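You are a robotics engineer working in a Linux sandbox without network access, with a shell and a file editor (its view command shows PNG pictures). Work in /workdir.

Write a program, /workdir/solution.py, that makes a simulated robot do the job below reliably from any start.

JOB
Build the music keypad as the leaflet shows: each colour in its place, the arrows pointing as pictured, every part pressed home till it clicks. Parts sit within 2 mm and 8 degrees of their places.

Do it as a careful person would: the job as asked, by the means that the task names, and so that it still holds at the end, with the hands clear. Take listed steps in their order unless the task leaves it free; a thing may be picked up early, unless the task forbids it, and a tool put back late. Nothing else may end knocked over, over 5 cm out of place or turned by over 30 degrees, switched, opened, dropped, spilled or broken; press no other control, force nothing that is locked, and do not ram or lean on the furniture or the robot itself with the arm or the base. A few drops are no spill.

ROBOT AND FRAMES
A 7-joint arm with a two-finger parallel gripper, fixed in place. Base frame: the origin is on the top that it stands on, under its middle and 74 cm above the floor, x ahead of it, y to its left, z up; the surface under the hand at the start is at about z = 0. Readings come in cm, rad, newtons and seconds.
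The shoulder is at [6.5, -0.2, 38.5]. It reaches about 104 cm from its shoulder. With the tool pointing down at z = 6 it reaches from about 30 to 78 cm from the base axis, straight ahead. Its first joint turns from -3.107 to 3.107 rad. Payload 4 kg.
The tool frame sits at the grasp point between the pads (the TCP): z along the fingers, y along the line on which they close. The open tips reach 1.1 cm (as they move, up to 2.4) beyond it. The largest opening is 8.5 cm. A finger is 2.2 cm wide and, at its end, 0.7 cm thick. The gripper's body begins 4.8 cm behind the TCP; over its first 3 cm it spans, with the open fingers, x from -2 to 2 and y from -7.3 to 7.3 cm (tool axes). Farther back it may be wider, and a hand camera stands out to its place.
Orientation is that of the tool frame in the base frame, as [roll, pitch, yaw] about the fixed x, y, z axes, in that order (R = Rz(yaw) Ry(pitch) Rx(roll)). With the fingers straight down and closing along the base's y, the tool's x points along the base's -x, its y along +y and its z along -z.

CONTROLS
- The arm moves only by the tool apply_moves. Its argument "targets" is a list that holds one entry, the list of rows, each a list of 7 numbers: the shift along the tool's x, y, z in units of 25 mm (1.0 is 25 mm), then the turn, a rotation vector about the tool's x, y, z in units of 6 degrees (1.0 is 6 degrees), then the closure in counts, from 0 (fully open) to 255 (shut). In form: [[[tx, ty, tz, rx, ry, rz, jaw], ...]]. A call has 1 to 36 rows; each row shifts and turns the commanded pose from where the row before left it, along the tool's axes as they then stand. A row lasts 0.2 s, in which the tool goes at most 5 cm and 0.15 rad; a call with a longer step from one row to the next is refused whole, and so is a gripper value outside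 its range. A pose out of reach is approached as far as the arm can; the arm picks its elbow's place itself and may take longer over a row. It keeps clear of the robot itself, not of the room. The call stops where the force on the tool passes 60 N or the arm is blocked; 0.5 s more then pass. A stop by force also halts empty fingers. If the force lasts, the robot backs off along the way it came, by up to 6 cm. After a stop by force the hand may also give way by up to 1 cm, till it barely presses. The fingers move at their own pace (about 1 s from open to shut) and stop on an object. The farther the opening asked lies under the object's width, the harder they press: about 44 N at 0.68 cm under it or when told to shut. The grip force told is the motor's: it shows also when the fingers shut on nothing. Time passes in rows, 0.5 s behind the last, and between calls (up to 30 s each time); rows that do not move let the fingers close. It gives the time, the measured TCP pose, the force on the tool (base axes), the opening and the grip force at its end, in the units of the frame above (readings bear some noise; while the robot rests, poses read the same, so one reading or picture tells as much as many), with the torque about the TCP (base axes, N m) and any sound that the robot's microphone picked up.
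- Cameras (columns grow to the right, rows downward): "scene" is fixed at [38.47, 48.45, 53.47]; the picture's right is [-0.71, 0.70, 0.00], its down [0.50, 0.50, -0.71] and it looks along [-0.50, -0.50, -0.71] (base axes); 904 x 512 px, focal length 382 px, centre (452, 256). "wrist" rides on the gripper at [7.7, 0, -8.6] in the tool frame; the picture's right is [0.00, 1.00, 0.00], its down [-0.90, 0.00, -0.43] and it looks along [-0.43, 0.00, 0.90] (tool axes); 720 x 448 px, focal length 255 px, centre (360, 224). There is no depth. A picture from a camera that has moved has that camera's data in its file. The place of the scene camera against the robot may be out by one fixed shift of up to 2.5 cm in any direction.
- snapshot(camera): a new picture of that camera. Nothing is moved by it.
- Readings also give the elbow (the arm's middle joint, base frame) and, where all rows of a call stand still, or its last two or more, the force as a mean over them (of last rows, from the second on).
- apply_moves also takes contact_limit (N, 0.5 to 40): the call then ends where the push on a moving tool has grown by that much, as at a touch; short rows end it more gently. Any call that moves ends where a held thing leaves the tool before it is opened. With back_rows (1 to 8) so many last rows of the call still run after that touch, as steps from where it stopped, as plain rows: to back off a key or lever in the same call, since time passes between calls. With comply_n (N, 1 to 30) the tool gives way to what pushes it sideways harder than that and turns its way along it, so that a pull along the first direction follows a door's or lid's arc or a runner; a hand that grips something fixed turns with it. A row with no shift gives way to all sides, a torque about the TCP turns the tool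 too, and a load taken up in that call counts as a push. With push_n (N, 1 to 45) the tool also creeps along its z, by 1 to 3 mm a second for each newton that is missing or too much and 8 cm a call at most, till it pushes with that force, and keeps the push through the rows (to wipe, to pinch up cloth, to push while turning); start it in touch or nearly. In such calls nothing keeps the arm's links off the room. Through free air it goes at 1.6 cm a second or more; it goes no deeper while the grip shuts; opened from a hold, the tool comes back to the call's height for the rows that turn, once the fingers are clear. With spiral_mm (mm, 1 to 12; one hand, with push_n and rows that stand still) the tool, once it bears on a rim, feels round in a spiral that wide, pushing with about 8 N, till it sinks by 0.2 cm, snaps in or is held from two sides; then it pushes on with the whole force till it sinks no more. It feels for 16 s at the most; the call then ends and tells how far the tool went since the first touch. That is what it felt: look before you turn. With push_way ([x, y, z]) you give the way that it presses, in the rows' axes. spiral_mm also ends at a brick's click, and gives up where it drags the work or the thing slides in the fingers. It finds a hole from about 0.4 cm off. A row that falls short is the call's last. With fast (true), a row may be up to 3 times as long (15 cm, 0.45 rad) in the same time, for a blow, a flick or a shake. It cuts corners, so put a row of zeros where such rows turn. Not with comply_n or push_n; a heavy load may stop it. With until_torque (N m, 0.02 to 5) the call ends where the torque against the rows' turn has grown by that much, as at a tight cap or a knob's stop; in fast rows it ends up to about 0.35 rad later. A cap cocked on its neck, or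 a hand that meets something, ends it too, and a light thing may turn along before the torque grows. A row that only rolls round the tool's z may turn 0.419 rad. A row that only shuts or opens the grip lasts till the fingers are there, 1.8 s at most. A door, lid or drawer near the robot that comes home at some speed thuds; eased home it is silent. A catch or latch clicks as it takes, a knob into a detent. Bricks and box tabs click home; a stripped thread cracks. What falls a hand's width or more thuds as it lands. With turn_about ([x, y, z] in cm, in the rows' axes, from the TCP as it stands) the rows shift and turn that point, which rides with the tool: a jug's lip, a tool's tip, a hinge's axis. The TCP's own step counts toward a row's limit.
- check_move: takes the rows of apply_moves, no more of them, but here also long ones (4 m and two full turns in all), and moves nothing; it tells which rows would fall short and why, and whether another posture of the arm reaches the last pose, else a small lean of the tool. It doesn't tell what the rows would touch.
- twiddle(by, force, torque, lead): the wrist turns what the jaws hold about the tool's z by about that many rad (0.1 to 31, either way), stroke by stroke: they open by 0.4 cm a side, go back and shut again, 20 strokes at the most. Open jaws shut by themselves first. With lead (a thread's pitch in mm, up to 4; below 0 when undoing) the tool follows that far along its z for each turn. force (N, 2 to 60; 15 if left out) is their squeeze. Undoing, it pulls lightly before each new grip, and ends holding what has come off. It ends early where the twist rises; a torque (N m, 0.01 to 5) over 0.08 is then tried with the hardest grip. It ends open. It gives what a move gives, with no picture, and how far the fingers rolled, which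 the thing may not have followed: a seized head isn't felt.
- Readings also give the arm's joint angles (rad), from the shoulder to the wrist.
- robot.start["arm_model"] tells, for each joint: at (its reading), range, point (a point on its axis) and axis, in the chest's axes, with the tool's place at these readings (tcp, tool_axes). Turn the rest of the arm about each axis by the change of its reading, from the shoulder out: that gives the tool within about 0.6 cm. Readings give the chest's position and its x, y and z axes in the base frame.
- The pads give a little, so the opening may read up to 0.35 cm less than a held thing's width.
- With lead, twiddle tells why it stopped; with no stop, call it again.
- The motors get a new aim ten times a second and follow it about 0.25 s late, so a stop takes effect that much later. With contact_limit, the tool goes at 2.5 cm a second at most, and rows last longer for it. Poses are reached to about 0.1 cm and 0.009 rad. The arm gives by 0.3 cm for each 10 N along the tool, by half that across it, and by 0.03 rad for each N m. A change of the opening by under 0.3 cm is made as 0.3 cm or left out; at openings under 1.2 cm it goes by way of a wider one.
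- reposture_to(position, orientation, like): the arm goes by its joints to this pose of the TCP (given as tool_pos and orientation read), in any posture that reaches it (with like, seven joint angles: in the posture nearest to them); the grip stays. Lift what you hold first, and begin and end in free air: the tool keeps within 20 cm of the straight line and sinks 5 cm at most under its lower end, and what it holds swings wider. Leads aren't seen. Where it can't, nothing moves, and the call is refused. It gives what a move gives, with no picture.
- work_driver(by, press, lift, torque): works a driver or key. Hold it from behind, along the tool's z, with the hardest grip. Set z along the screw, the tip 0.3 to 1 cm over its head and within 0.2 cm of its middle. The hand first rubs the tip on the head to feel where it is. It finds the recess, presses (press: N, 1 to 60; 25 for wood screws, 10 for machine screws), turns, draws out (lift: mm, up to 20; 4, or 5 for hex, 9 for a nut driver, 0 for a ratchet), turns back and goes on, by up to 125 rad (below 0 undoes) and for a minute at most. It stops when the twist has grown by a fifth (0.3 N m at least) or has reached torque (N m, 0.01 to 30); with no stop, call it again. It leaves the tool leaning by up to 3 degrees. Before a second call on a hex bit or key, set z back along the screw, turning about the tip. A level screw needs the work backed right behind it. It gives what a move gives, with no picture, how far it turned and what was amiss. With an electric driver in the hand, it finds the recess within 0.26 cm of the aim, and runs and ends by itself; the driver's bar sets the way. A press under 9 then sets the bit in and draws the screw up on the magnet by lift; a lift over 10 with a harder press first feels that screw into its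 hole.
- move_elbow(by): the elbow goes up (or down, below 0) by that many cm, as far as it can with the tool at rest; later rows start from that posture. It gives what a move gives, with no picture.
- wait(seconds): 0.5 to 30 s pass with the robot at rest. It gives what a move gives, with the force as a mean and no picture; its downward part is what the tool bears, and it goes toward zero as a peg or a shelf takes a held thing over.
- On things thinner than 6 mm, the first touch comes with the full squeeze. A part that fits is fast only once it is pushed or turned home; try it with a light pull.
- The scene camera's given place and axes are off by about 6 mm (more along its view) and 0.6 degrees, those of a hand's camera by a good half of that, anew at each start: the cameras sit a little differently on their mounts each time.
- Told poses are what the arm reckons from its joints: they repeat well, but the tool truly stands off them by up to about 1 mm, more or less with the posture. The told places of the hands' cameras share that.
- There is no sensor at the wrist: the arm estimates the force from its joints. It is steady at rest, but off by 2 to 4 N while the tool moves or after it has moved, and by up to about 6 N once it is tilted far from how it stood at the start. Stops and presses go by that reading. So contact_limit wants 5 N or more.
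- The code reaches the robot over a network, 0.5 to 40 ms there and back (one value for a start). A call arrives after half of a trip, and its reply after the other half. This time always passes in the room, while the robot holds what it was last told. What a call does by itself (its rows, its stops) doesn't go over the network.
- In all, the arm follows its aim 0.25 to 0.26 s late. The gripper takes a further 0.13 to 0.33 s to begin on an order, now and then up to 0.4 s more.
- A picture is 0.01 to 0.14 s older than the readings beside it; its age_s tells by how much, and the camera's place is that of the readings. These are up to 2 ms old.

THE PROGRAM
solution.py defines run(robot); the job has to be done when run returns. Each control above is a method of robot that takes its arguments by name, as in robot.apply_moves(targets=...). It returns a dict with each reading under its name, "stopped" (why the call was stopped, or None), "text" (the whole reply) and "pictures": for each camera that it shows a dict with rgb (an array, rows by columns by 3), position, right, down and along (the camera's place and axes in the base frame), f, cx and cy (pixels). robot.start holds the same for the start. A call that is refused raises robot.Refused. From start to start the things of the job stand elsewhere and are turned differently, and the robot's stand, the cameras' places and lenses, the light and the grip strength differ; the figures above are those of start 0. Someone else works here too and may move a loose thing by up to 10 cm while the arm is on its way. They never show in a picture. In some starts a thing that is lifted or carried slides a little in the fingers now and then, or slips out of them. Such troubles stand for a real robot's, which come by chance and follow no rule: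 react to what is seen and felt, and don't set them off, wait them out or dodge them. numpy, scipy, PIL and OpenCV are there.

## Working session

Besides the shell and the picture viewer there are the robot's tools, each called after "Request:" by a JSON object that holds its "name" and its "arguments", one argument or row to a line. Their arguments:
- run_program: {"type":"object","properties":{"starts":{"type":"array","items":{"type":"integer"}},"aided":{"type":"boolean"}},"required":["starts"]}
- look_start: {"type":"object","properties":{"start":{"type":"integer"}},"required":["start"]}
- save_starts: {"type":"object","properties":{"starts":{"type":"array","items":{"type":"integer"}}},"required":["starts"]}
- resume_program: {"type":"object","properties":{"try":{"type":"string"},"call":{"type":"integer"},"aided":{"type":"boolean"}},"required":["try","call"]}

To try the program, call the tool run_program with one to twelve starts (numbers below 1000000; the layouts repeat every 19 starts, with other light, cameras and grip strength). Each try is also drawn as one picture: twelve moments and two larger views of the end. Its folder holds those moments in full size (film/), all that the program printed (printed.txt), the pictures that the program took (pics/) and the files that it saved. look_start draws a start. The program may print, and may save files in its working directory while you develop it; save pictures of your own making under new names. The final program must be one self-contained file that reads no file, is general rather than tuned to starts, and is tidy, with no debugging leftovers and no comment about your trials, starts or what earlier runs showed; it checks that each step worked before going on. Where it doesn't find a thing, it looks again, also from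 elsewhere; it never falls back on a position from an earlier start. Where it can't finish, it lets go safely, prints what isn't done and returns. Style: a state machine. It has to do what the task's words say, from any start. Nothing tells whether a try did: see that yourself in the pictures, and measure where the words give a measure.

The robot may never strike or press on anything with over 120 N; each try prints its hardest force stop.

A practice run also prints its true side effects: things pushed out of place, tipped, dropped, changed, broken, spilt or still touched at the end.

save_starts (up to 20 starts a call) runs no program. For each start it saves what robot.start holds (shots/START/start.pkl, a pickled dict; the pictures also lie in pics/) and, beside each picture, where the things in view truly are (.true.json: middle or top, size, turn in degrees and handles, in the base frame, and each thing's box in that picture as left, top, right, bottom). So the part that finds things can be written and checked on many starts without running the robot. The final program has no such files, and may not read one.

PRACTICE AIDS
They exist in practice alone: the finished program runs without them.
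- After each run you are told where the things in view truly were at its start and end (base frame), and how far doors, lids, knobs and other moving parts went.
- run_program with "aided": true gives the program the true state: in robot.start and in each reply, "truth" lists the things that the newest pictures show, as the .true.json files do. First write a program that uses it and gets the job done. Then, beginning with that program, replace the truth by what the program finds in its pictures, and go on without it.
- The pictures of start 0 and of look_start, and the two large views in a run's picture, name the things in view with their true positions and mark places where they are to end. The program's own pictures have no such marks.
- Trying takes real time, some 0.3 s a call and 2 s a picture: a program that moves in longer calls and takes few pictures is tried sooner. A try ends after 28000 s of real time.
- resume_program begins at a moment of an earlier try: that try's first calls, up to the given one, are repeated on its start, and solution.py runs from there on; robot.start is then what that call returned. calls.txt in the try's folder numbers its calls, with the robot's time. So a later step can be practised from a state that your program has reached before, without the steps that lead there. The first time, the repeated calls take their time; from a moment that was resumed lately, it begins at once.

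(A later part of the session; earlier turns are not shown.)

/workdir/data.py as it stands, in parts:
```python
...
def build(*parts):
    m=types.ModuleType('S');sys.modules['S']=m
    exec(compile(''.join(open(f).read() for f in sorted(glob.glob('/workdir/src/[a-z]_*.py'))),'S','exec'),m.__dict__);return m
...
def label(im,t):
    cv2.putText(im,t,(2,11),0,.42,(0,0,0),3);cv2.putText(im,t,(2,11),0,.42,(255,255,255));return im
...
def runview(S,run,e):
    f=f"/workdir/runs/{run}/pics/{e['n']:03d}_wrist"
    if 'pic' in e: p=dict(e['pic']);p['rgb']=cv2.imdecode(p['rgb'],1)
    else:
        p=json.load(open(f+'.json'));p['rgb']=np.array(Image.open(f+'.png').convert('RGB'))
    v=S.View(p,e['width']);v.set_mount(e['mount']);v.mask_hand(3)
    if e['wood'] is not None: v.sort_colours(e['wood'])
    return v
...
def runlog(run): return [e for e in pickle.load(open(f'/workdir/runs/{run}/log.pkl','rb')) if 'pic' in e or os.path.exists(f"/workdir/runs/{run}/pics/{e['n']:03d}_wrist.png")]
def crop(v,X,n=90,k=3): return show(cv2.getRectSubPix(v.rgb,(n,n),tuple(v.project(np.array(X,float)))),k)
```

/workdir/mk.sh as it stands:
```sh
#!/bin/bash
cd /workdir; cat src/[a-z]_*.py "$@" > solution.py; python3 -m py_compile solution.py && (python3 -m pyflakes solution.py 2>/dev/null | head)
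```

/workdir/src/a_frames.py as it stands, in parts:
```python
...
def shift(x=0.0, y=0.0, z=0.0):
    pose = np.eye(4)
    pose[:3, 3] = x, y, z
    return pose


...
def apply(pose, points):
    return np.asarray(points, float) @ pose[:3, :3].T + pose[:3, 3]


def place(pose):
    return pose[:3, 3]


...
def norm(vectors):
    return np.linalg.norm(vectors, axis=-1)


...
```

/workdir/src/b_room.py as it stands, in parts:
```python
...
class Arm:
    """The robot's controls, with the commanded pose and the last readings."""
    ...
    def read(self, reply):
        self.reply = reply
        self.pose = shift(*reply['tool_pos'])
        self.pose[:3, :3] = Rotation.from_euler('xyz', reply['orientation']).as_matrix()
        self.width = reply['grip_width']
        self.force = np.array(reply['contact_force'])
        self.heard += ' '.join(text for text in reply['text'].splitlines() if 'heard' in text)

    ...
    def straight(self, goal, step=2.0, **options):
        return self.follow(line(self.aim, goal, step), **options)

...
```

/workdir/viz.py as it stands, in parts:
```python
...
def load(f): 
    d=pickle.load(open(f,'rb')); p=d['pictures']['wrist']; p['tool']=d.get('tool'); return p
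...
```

```bash
cd /workdir && grep -n "green" runs/018_start0/log.txt | head -1; awk '/green switch/{f=1} /teal cap/{f=0} f' runs/018_start0/log.txt | cut -c1-230; echo ------; awk '/yellow switch/{f=1} /green switch/{f=0} f' runs/018_start12/log.txt | cut -c1-230
```

```text
71:seek #129 green switch t 176.2
seek #129 green switch t 176.2
  sure 0.884 [33.675 21.995 -0.007] tilt 0.0 out 0 [-0.025 -0.005 -0.007] ([33.7, 22.0, 0.9], 0)
choose #133 green switch t 181.2
  pick [ 0.67  35.546  3.113 -0.202 -0.     0.   ] to [ 0.003 30.033  4.02  -1.623  0.     0.   ] FIT
grasp #133 green switch t 181.2
  w 1.48 held [-0.158  0.     3.145] seen [-0.073  0.015  0.   ] sure 0.675
carry #140 green switch t 192.1
insert #141 green switch t 195.8
     #144 apply_moves [36.1, 0.1, 4.53] [-0.4, 0.2, -0.4] 1.33 stopped in row 7: the force on the tool changed by as much as was asked; the commanded pose now lies on the row's line, as far along as the tool got []
     #146 apply_moves [36.1, 0.1, 4.4] [-2.0, -0.3, 13.3] 1.33  []
     #148 apply_moves [36.05, 0.17, 7.46] [0.6, 0.9, -0.3] 0.0 stopped in row 2: the held thing left the tool; the commanded pose is now the measured one ['heard: snap']
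   (array([ 0.05,  0.02, -0.19]), 7, 1.33) seen [ 0.178 -0.087 -0.   ] sure 0.617 height 0.502 0.372 w 0.0 -> insert
insert #148 green switch t 202.3
  TROUBLE the green switch slipped out 0.617  ([36.1, 0.3, 1.8], 0)
recover #148 green switch t 202.3
seek #148 green switch t 202.3
     #170 move_elbow [-0.35, 29.41, 19.06] [-0.8, 0.9, 0.3] 0.0  ['out of reach, approached as far as the arm can: row 1']
  TROUBLE the green switch is not in sight 0.617  ([36.1, 0.3, 1.8], 0)
recover #173 green switch t 255.3
seek #173 green switch t 255.3
  sure 0.946 [36.066  0.301  0.951] tilt 0.418 out 0 [-0.033 -0.006  0.051] ([36.1, 0.3, 1.8], 0)
choose #177 green switch t 262.3
  pick [ 0.002 30.316  4.071 -0.049  0.007  0.001] to [ 0.003 30.033  4.003 -1.622  0.     0.   ] FIT
press #177 green switch t 262.3
     #181 apply_moves [36.02, 0.13, 5.1] [0.0, 0.7, 1.2] 0.0 stopped in row 6: the force on the tool changed by as much as was asked; the commanded pose now lies on the row's line, as far along as the tool got []
  height -0.003
verify #183 green switch t 271.9
  share (array([0.8, 1. ]), array([-0.004,  0.01 ,  0.014])) case 0.788 [36.139  1.905 -0.005]
------
seek #113 yellow switch t 160.0
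  sure 0.513 [17.313  6.527  1.04 ] tilt 111.007 out 1 [ 0.038 -0.028  0.018] ([18.1, 6.4, 0.7], 112)
choose #119 yellow switch t 166.7
  pick [ 0.125 27.832  2.868 -0.311  0.159  0.496] to [ 0.335 43.22   2.739 -0.    -0.    -0.072] MOVE
grasp #119 yellow switch t 166.7
  w 1.56 held [-0.018  0.     2.167] seen [-0.047  0.005 -0.   ] sure 0.618
set_down #126 yellow switch t 179.5
     #129 apply_moves [48.95, 14.9, 2.76] [-0.6, 0.8, 1.5] 1.56 stopped in row 10: the force on the tool changed by as much as was asked; the commanded pose now lies on the row's line, as far along as the tool got []
seek #132 yellow switch t 189.3
  sure 0.809 [49.071 14.987  0.578] tilt 76.492 out 1 [-0.003 -0.026 -0.012] ([49.9, 15.3, 0.8], 76)
choose #136 yellow switch t 192.6
  pick [ 0.335 65.984  2.796 -0.001  0.     0.658] to [-0.03  44.863  2.705 -0.    -0.    -0.083] MOVE
grasp #136 yellow switch t 192.6
  w 1.56 held [0.187 0.    2.57 ] seen [-0.009  0.004 -0.   ] sure 0.793
set_down #143 yellow switch t 205.2
     #146 apply_moves [53.38, -1.39, 2.68] [-0.1, -0.2, 1.4] 1.56 stopped in row 9: the force on the tool changed by as much as was asked; the commanded pose now lies on the row's line, as far along as the tool got []
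seek #149 yellow switch t 215.9
  sure 0.862 [53.787 -1.367  0.114] tilt 34.766 out 1 [-0.     0.022  0.054] ([54.3, -1.4, 0.8], 34)
choose #153 yellow switch t 219.8
  pick [-0.026 67.426  2.563  0.007 -0.004  0.607] to [ 0.729 37.228  4.031  0.271 -0.    -0.   ] FIT
grasp #153 yellow switch t 219.8
  w 1.36 held [-0.214  0.     3.264] seen [0.008 0.032 0.   ] sure 0.664
carry #160 yellow switch t 230.8
insert #161 yellow switch t 235.9
     #164 apply_moves [33.8, 24.79, 4.3] [0.5, -0.8, 3.1] 1.36 stopped in row 7: the force on the tool changed by as much as was asked; the commanded pose now lies on the row's line, as far along as the tool got []
     #165 apply_moves [33.81, 24.81, 4.29] [-0.4, -1.5, 10.0] 1.36  []
     #166 apply_moves [33.81, 24.82, 4.27] [-1.8, -2.9, 19.5] 1.36  []
   (array([ 0.01, -0.01,  0.03]), 1, 1.36) seen [-0.007 -0.001 -0.   ] sure 0.78 height 0.168 0.138 w 2.44 -> verify
verify #169 yellow switch t 244.5
  share (array([0.81, 0.99]), array([-0.04 , -0.026,  0.017])) case 0.802 [33.811 24.878  0.007]
press #171 yellow switch t 246.0
     #175 apply_moves [33.83, 24.83, 5.21] [0.4, 0.4, 1.9] 0.0 stopped in row 5: the force on the tool changed by as much as was asked; the commanded pose now lies on the row's line, as far along as the tool got []
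     #176 apply_moves [33.83, 24.82, 5.18] [0.5, 0.6, 7.5] 0.0  []
     #177 apply_moves [33.85, 24.84, 5.16] [-0.5, -0.6, 17.0] 0.0  []
     #178 apply_moves [33.83, 24.81, 5.07] [-1.4, -3.9, 23.6] 0.0  ['heard: snap']
  height -0.057
verify #180 yellow switch t 255.7
  share (array([0.89, 0.99]), array([-0.007, -0.005,  0.018])) case 0.802 [33.816 24.872 -0.005]
```

```bash
cd /workdir && cat > t7.py <<'E'
from data import *
S=build()
ims=[]
for run in sys.argv[1:]:
    L=runlog(run)
    row=[]
    for i,e in enumerate(L):
        if e['state']=='insert' and e['held'] is not None:
            g=[x for x in L[:i] if x['state']=='grasp'][-1]
            for x in (g,e):
                v=runview(S,run,x)
                ims.append(label(crop(v,S.apply(v.tool@e['held'],(0,0,0.9)),64,2.5).copy(),f"{x['part'][:6]} {x['state']} {x['width']}"))
print(len(ims))
n=10
ims+= [np.zeros_like(ims[0])]*(-len(ims)%n)
cv2.imwrite('v/t7.png',np.vstack([np.hstack(ims[i:i+n]) for i in range(0,len(ims),n)]))
E
python3 t7.py 018_start0 018_start12; grep -h -A0 "height" runs/018_start0/log.txt runs/018_start12/log.txt | cut -c1-170
```

```text
36
   (array([ 0.05,  0.05, -0.05]), 0, 1.55) seen [ 0.001 -0.015  0.   ] sure 0.746 height 0.127 0.107 w 2.41 -> verify
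--
  height -0.056
--
   (array([-0.01, -0.02, -0.  ]), 0, 1.55) seen [-0.014 -0.011  0.   ] sure 0.84 height 0.271 0.241 w 2.45 -> verify
--
  height -0.073
--
   (array([ 0.01, -0.05,  0.07]), 1, 1.55) seen [-0.004  0.027 -0.   ] sure 0.757 height 0.286 0.266 w 2.45 -> verify
--
  height -0.081
--
   (array([ 0.05,  0.02, -0.19]), 7, 1.33) seen [ 0.178 -0.087 -0.   ] sure 0.617 height 0.502 0.372 w 0.0 -> insert
--
  height -0.003
--
   (array([ 0.02, -0.  ,  0.01]), 0, 1.73) seen [ 0.    -0.001 -0.   ] sure 0.874 height 0.053 -0.087 w 2.74 -> verify
--
   (array([-0.02,  0.  , -0.04]), 0, 1.66) seen [ 0.023 -0.001  0.   ] sure 0.937 height 0.166 0.036 w 2.74 -> verify
--
   (array([-0.01, -0.05, -0.06]), 0, 1.66) seen [-0.001 -0.001 -0.   ] sure 0.964 height 0.042 0.042 w 2.74 -> verify
--
   (array([ 0.03,  0.05, -0.04]), 0, 1.69) seen [ 0.002 -0.001 -0.   ] sure 0.777 height 0.111 -0.029 w 2.66 -> verify
--
   (array([ 0.1 , -0.01,  0.01]), 0, 2.16) seen [ 0.012 -0.013  0.   ] sure 0.923 height 0.116 -0.024 w 3.02 -> verify
--
   (array([ 0.06,  0.07, -0.02]), 0, 1.36) seen [ 0.041 -0.024  0.   ] sure 0.667 height 0.12 0.1 w 2.44 -> verify
--
  height -0.044
--
   (array([0.01, 0.  , 0.01]), 0, 1.56) seen [-0.011 -0.009  0.   ] sure 0.788 height 0.129 0.109 w 2.4 -> verify
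--
  height -0.064
--
   (array([ 0.01, -0.01,  0.03]), 1, 1.36) seen [-0.007 -0.001 -0.   ] sure 0.78 height 0.168 0.138 w 2.44 -> verify
--
  height -0.057
--
   (array([0.01, 0.03, 0.05]), 0, 1.56) seen [-0.004  0.014  0.   ] sure 0.84 height 0.171 0.151 w 2.44 -> verify
--
  height -0.061
--
   (array([-0.04, -0.01, -0.07]), 0, 1.64) seen [-0.002  0.     0.   ] sure 0.844 height 0.095 -0.025 w 2.64 -> verify
--
   (array([ 0.01,  0.06, -0.04]), 1, 1.68) seen [-0.001 -0.002  0.   ] sure 0.739 height 0.16 0.04 w 2.68 -> verify
--
   (array([ 0.06, -0.02,  0.01]), 1, 1.64) seen [-0.008  0.001  0.   ] sure 0.868 height 0.195 0.065 w 2.64 -> verify
--
   (array([-0.02,  0.03,  0.06]), 0, 1.68) seen [-0.006  0.002 -0.   ] sure 0.91 height 0.095 -0.005 w 2.72 -> verify
--
   (array([0.02, 0.02, 0.03]), 0, 2.16) seen [-0.011 -0.015 -0.   ] sure 0.848 height 0.093 -0.017 w 3.04 -> verify
```

View /workdir/v/t7.png

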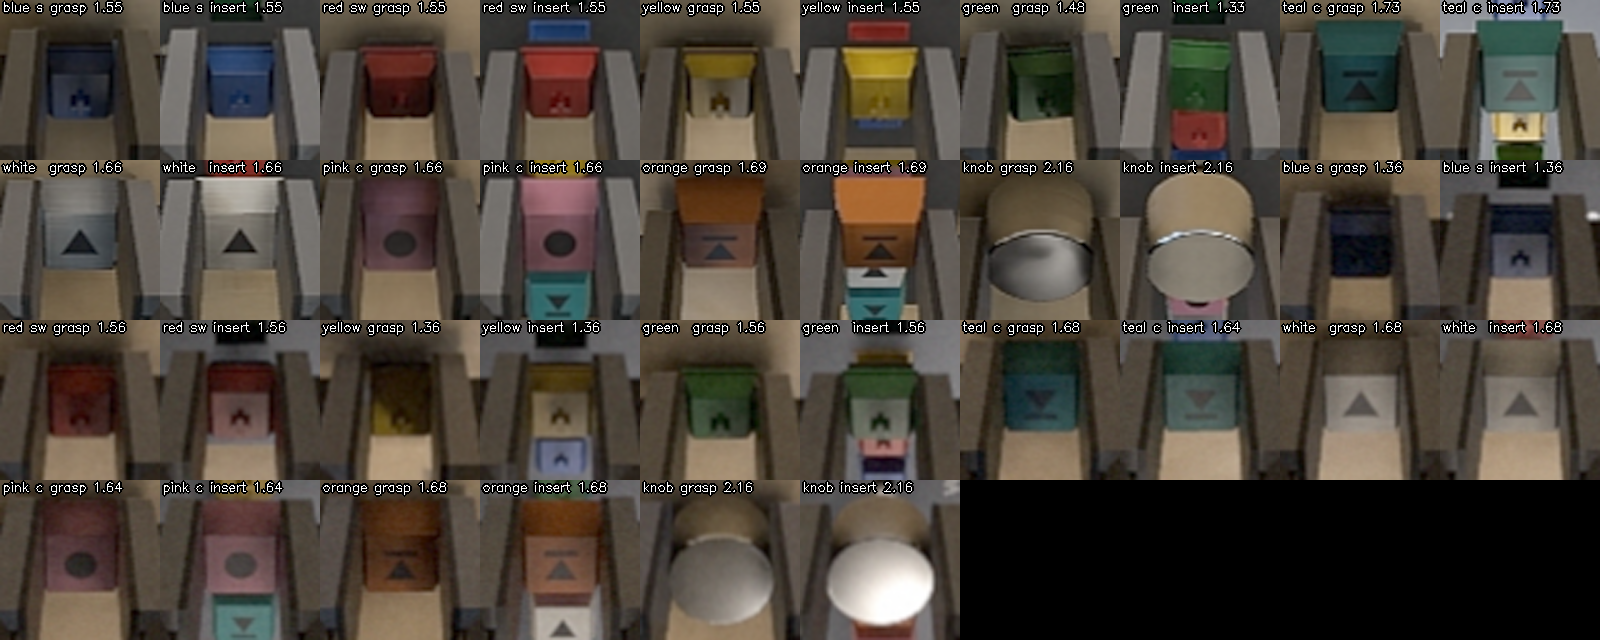

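```bash
cd /workdir && sed -n 186,198p runs/018_start3/calls.txt | cut -c1-250; wc -l runs/018_start3/calls.txt; cat > src/dev_t.py <<'E'


def run(robot):
    arm = Arm(robot); arm.jaw = 255.0
    print(place(arm.pose), arm.width, arm.reply['grip_force'])
    for k in range(3):
        arm.read(robot.wait(seconds=4)); print('wait', arm.width, arm.reply['grip_force'])
    home = arm.aim
    for step in (1, 2, 4, 4, 4):
        for goal in (shift(0, 8) @ home, home):
            ok = arm.straight(goal, step); print(step, ok, arm.width)
E
./mk.sh src/dev_t.py
```

```text
186 256.1 s apply_moves
187 256.1 s snapshot
188 257.2 s apply_moves
189 258.8 s apply_moves
190 260.8 s apply_moves
191 260.8 s snapshot
192 262.0 s apply_moves
193 265.9 s apply_moves
194 269.5 s apply_moves
195 269.5 s snapshot
196 271.6 s apply_moves
197 271.6 s snapshot
198 273.4 s apply_moves
342 runs/018_start3/calls.txt
```

Request:
{"name": "resume_program", "arguments": {
  "try": "018_start3",
  "call": 192,
  "aided": true
}}

```text
start 3: the program ran to its end; ended at 289 s after 13 calls; force stops 0; side effects: none; picture: runs/019_start3/film.png
truly, at the start (base frame, cm): keypad case middle [26.6, 29.5, 1.4], turned -117.0 degrees; blue key switch middle [3.0, 24.2, 0.9], turned -142.0 degrees; teal key cap middle [37.1, 5.2, 0.5], turned 96.0 degrees; red key switch middle [30.9, 19.1, 0.9], turned 39.0 degrees; white key cap middle [23.6, 16.9, 0.5], turned 118.0 degrees; yellow key switch middle [29.5, 9.3, 0.9], turned 58.0 degrees; pink key cap middle [58.7, 10.0, 0.5], turned -36.0 degrees; green key switch middle [22.3, 9.0, 0.9], turned 79.0 degrees; orange key cap middle [33.2, -3.8, 0.5], turned 172.0 degrees; volume knob middle [31.1, 14.0, 0.8],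 turned 57.0 degrees; keypad leaflet middle [33.1, 47.7, 13.3], turned -6.0 degrees; switch holder middle [12.2, 17.5, 0.4], turned -6.0 degrees
truly, at the end (base frame, cm): keypad case middle [26.7, 29.5, 1.4], turned -117.0 degrees; blue key switch middle [28.5, 33.2, 1.8], turned 153.0 degrees; teal key cap middle [43.7, 9.9, 0.8], turned 76.0 degrees; red key switch middle [27.7, 31.5, 1.8], turned 63.0 degrees; white key cap middle [23.6, 16.9, 0.5], turned 118.0 degrees; yellow key switch middle [26.8, 29.8, 1.8], turned 63.0 degrees; pink key cap middle [58.7, 10.0, 0.5], turned -36.0 degrees; green key switch middle [25.9, 28.1, 1.8], turned 153.0 degrees; orange key cap middle [33.2, -3.8, 0.5], turned 172.0 degrees; volume knob middle [31.1, 14.0, 0.8], turned 57.0 degrees; switch holder middle [12.2, 17.5, 0.4], turned -6.0 degrees; keypad leaflet middle [33.1, 47.7, 13.3], turned -6.0 degrees
[37.05  5.51  7.56] 1.67 31.4
wait 1.67 31.8
wait 1.67 31.5
wait 1.67 32.1
1 True 1.67
1 True 1.67
2 True 1.67
2 True 1.67
4 True 1.67
4 False 0.0
4 True 0.0
4 True 0.0
4 True 0.0
4 True 0.0
```

```bash
cd /workdir && ls shots | head -30 | tr '\n' ' '; ls shots/3/pics; python3 - <<'E'
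import json,glob
for s in (0,3,5,8):
    for t in json.load(open(glob.glob(f'shots/{s}/pics/*scene.true.json')[0])) :
        if isinstance(t,dict) and 'holder' in t.get('name',''): print(s,t)
E
cat runs/019_start3/calls.txt | tail -5; ls runs/019_start3 runs/019_start3/film
```

```text
0 1 10 11 12 13 14 15 16 17 18 19 2 20 21 22 23 24 25 26 27 28 29 3 30 31 32 33 34 35 000_scene.json
000_scene.png
000_scene.true.json
000_wrist.json
000_wrist.png
000_wrist.true.json
201 285.2 s apply_moves
202 286.3 s apply_moves
203 287.2 s apply_moves
204 288.2 s apply_moves
205 289.3 s apply_moves
runs/019_start3:
calls.txt
film
film.png
printed.txt
solution.py

runs/019_start3/film:
00_0s.png
01_24s.png
02_41s.png
03_66s.png
04_85s.png
05_104s.png
06_131s.png
07_154s.png
08_184s.png
09_217s.png
10_256s.png
11_289s.png
```

View /workdir/start0/pics/000_scene.png

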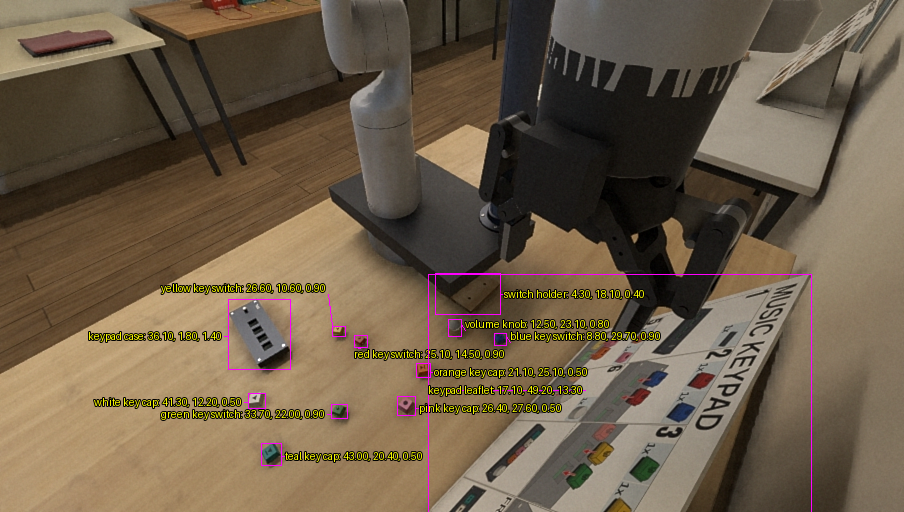

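```bash
cd /workdir && cat lay.py | head -30; python3 - <<'E'
import json,glob,numpy as np
np.set_printoptions(suppress=True,precision=1)
for s in range(0,57):
    T={}
    for f in glob.glob(f'shots/{s}/pics/*.true.json'):
        d=json.load(open(f))
        d=d if isinstance(d,list) else d.get('things',d)
        for t in d: T[t['name']]=t
    if s==0: print(T['switch holder'])
    if 'switch holder' in T and 'keypad leaflet' in T:
        h,l=T['switch holder'],T['keypad leaflet'];a=np.radians(l['yaw'] if 'yaw' in l else l['turn']);R=np.array([[np.cos(a),np.sin(a)],[-np.sin(a),np.cos(a)]])
        c=lambda t:np.array(t.get('centre') or t.get('middle'))[:2]
        near=sorted((np.linalg.norm(c(t)-c(h)),n) for n,t in T.items() if 'key ' in n or 'knob' in n)[0]
        if s<24: print(s,c(h),R@(c(h)-c(l)),near[1],R@(c(T[near[1]])-c(h)))
E
```

```text
import json,pickle,numpy as np
def layouts():
    L=[{} for _ in range(19)]
    for i in range(57):
        for c in('scene','wrist'):
            for t in json.load(open(f'shots/{i}/pics/000_{c}.true.json'))['things']: L[i%19][t['name']]=t
    return L
if __name__=='__main__':
    L=layouts()
    for k in range(19):
        l=L[k].get('keypad leaflet')
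        names=[n for n in L[k] if n not in('keypad leaflet','switch holder')]
        P=np.array([L[k][n]['centre'][:2] for n in names])
        if not l: print(k,'no leaflet',len(L[k]));continue
        a=np.radians(l['yaw']);R=np.array([[np.cos(a),-np.sin(a)],[np.sin(a),np.cos(a)]]);loc=lambda p:(np.array(p)-l['centre'][:2])@R
        out=[]
        for i in(k,k+19,k+38):
            s=pickle.load(open(f'shots/{i}/start.pkl','rb'));p=np.array(s['tool_pos'][:2]);d=p-[6,0];r=np.linalg.norm(d)
            out.append((loc(p).round().tolist(),loc([6,0]+d/r*26).round().tolist(),round(r)))
        print(k,len(L[k]),l['centre'][:2],l['yaw'],'base',loc([6,0]).round(),'parts x',loc(P)[:,0].min().round(),loc(P)[:,0].max().round(),'y',loc(P)[:,1].min().round(),loc(P)[:,1].max().round(),out)
{'name': 'switch holder', 'centre': [4.3, 18.1, 0.4], 'size': [8.4, 8.4, 0.8], 'yaw': 5.0, 'tilt': 0, 'foot_top_z': [0.0, 0.8], 'box': [435, 273, 500, 314]}
0 [ 4.3 18.1] [-12.3 -31.3] volume knob [8.1 5.1]
1 [40.7 10.1] [-14.5 -24.9] pink key cap [8.5 2.3]
2 [19.1 14.5] [-13.3 -28.3] orange key cap [11.   4.4]
3 [12.2 17.5] [-17.6 -32.2] blue key switch [-9.8  5.7]
5 [ 4.9 18.8] [ -5.3 -28.1] pink key cap [11.7  2.1]
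7 [39.9  2.7] [-10.3 -26.7] green key switch [-1.6  9.9]
10 [22.1 22.3] [-16.  -30.2] orange key cap [ 1.  10.5]
11 [11.3 25.4] [-22.5 -26.5] yellow key switch [ 10.6 -14.5]
16 [15.3 22.7] [-10.7 -28.6] green key switch [ 8.6 10.1]
18 [ 8.7 22.3] [-16.  -31.5] teal key cap [9.3 1.1]
22 [12.2 17.5] [-17.6 -32.2] white key cap [11.4  0.6]
```

```bash
cd /workdir && grep -n "carry.*teal" runs/018_start12/log.txt; cat > src/dev_t.py <<'E'


def run(robot):
    arm = Arm(robot); arm.jaw = 255.0
    print(place(arm.pose), arm.width, arm.reply['grip_force'])
    home = arm.aim; out = []
    step = 4 if robot.start['t'] != 262.0 else 1.2
    for k in range(14):
        for goal in (shift(0, 10) @ home, home):
            ok = arm.straight(goal, step); out.append(arm.width)
        if arm.width < 0.5: break
    print(step, out)
E
./mk.sh src/dev_t.py
```

```text
123:carry #226 teal cap t 310.6
```

Request:
{"name": "resume_program", "arguments": {
  "try": "018_start3",
  "call": 192
}}

```text
start 3: the program ran to its end; ended at 299 s after 16 calls; force stops 0; side effects: none; picture: runs/020_start3/film.png
truly, at the start (base frame, cm): keypad case middle [26.6, 29.5, 1.4], turned -117.0 degrees; blue key switch middle [3.0, 24.2, 0.9], turned -142.0 degrees; teal key cap middle [37.1, 5.2, 0.5], turned 96.0 degrees; red key switch middle [30.9, 19.1, 0.9], turned 39.0 degrees; white key cap middle [23.6, 16.9, 0.5], turned 118.0 degrees; yellow key switch middle [29.5, 9.3, 0.9], turned 58.0 degrees; pink key cap middle [58.7, 10.0, 0.5], turned -36.0 degrees; green key switch middle [22.3, 9.0, 0.9], turned 79.0 degrees; orange key cap middle [33.2, -3.8, 0.5], turned 172.0 degrees; volume knob middle [31.1, 14.0, 0.8], turned 57.0 degrees; keypad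 leaflet middle [33.1, 47.7, 13.3], turned -6.0 degrees; switch holder middle [12.2, 17.5, 0.4], turned -6.0 degrees
truly, at the end (base frame, cm): keypad case middle [26.7, 29.5, 1.4], turned -117.0 degrees; blue key switch middle [28.5, 33.2, 1.8], turned 153.0 degrees; teal key cap middle [36.9, 7.3, 0.5], turned 97.0 degrees; red key switch middle [27.7, 31.5, 1.8], turned 63.0 degrees; white key cap middle [23.6, 16.9, 0.5], turned 118.0 degrees; yellow key switch middle [26.8, 29.8, 1.8], turned 63.0 degrees; pink key cap middle [58.7, 10.0, 0.5], turned -36.0 degrees; green key switch middle [25.9, 28.1, 1.8], turned 153.0 degrees; orange key cap middle [33.2, -3.8, 0.5], turned 172.0 degrees; volume knob middle [31.1, 14.0, 0.8], turned 57.0 degrees; switch holder middle [12.2, 17.5, 0.4], turned -6.0 degrees; keypad leaflet middle [33.1, 47.7, 13.3], turned -6.0 degrees
[37.05  5.51  7.56] 1.67 31.4
1.2 [1.67, 1.67, 1.67, 1.67, 1.67, 1.67, 1.67, 1.67, 1.67, 1.67, 1.67, 1.67, 1.67, 1.67, 1.67, 0.0]
```

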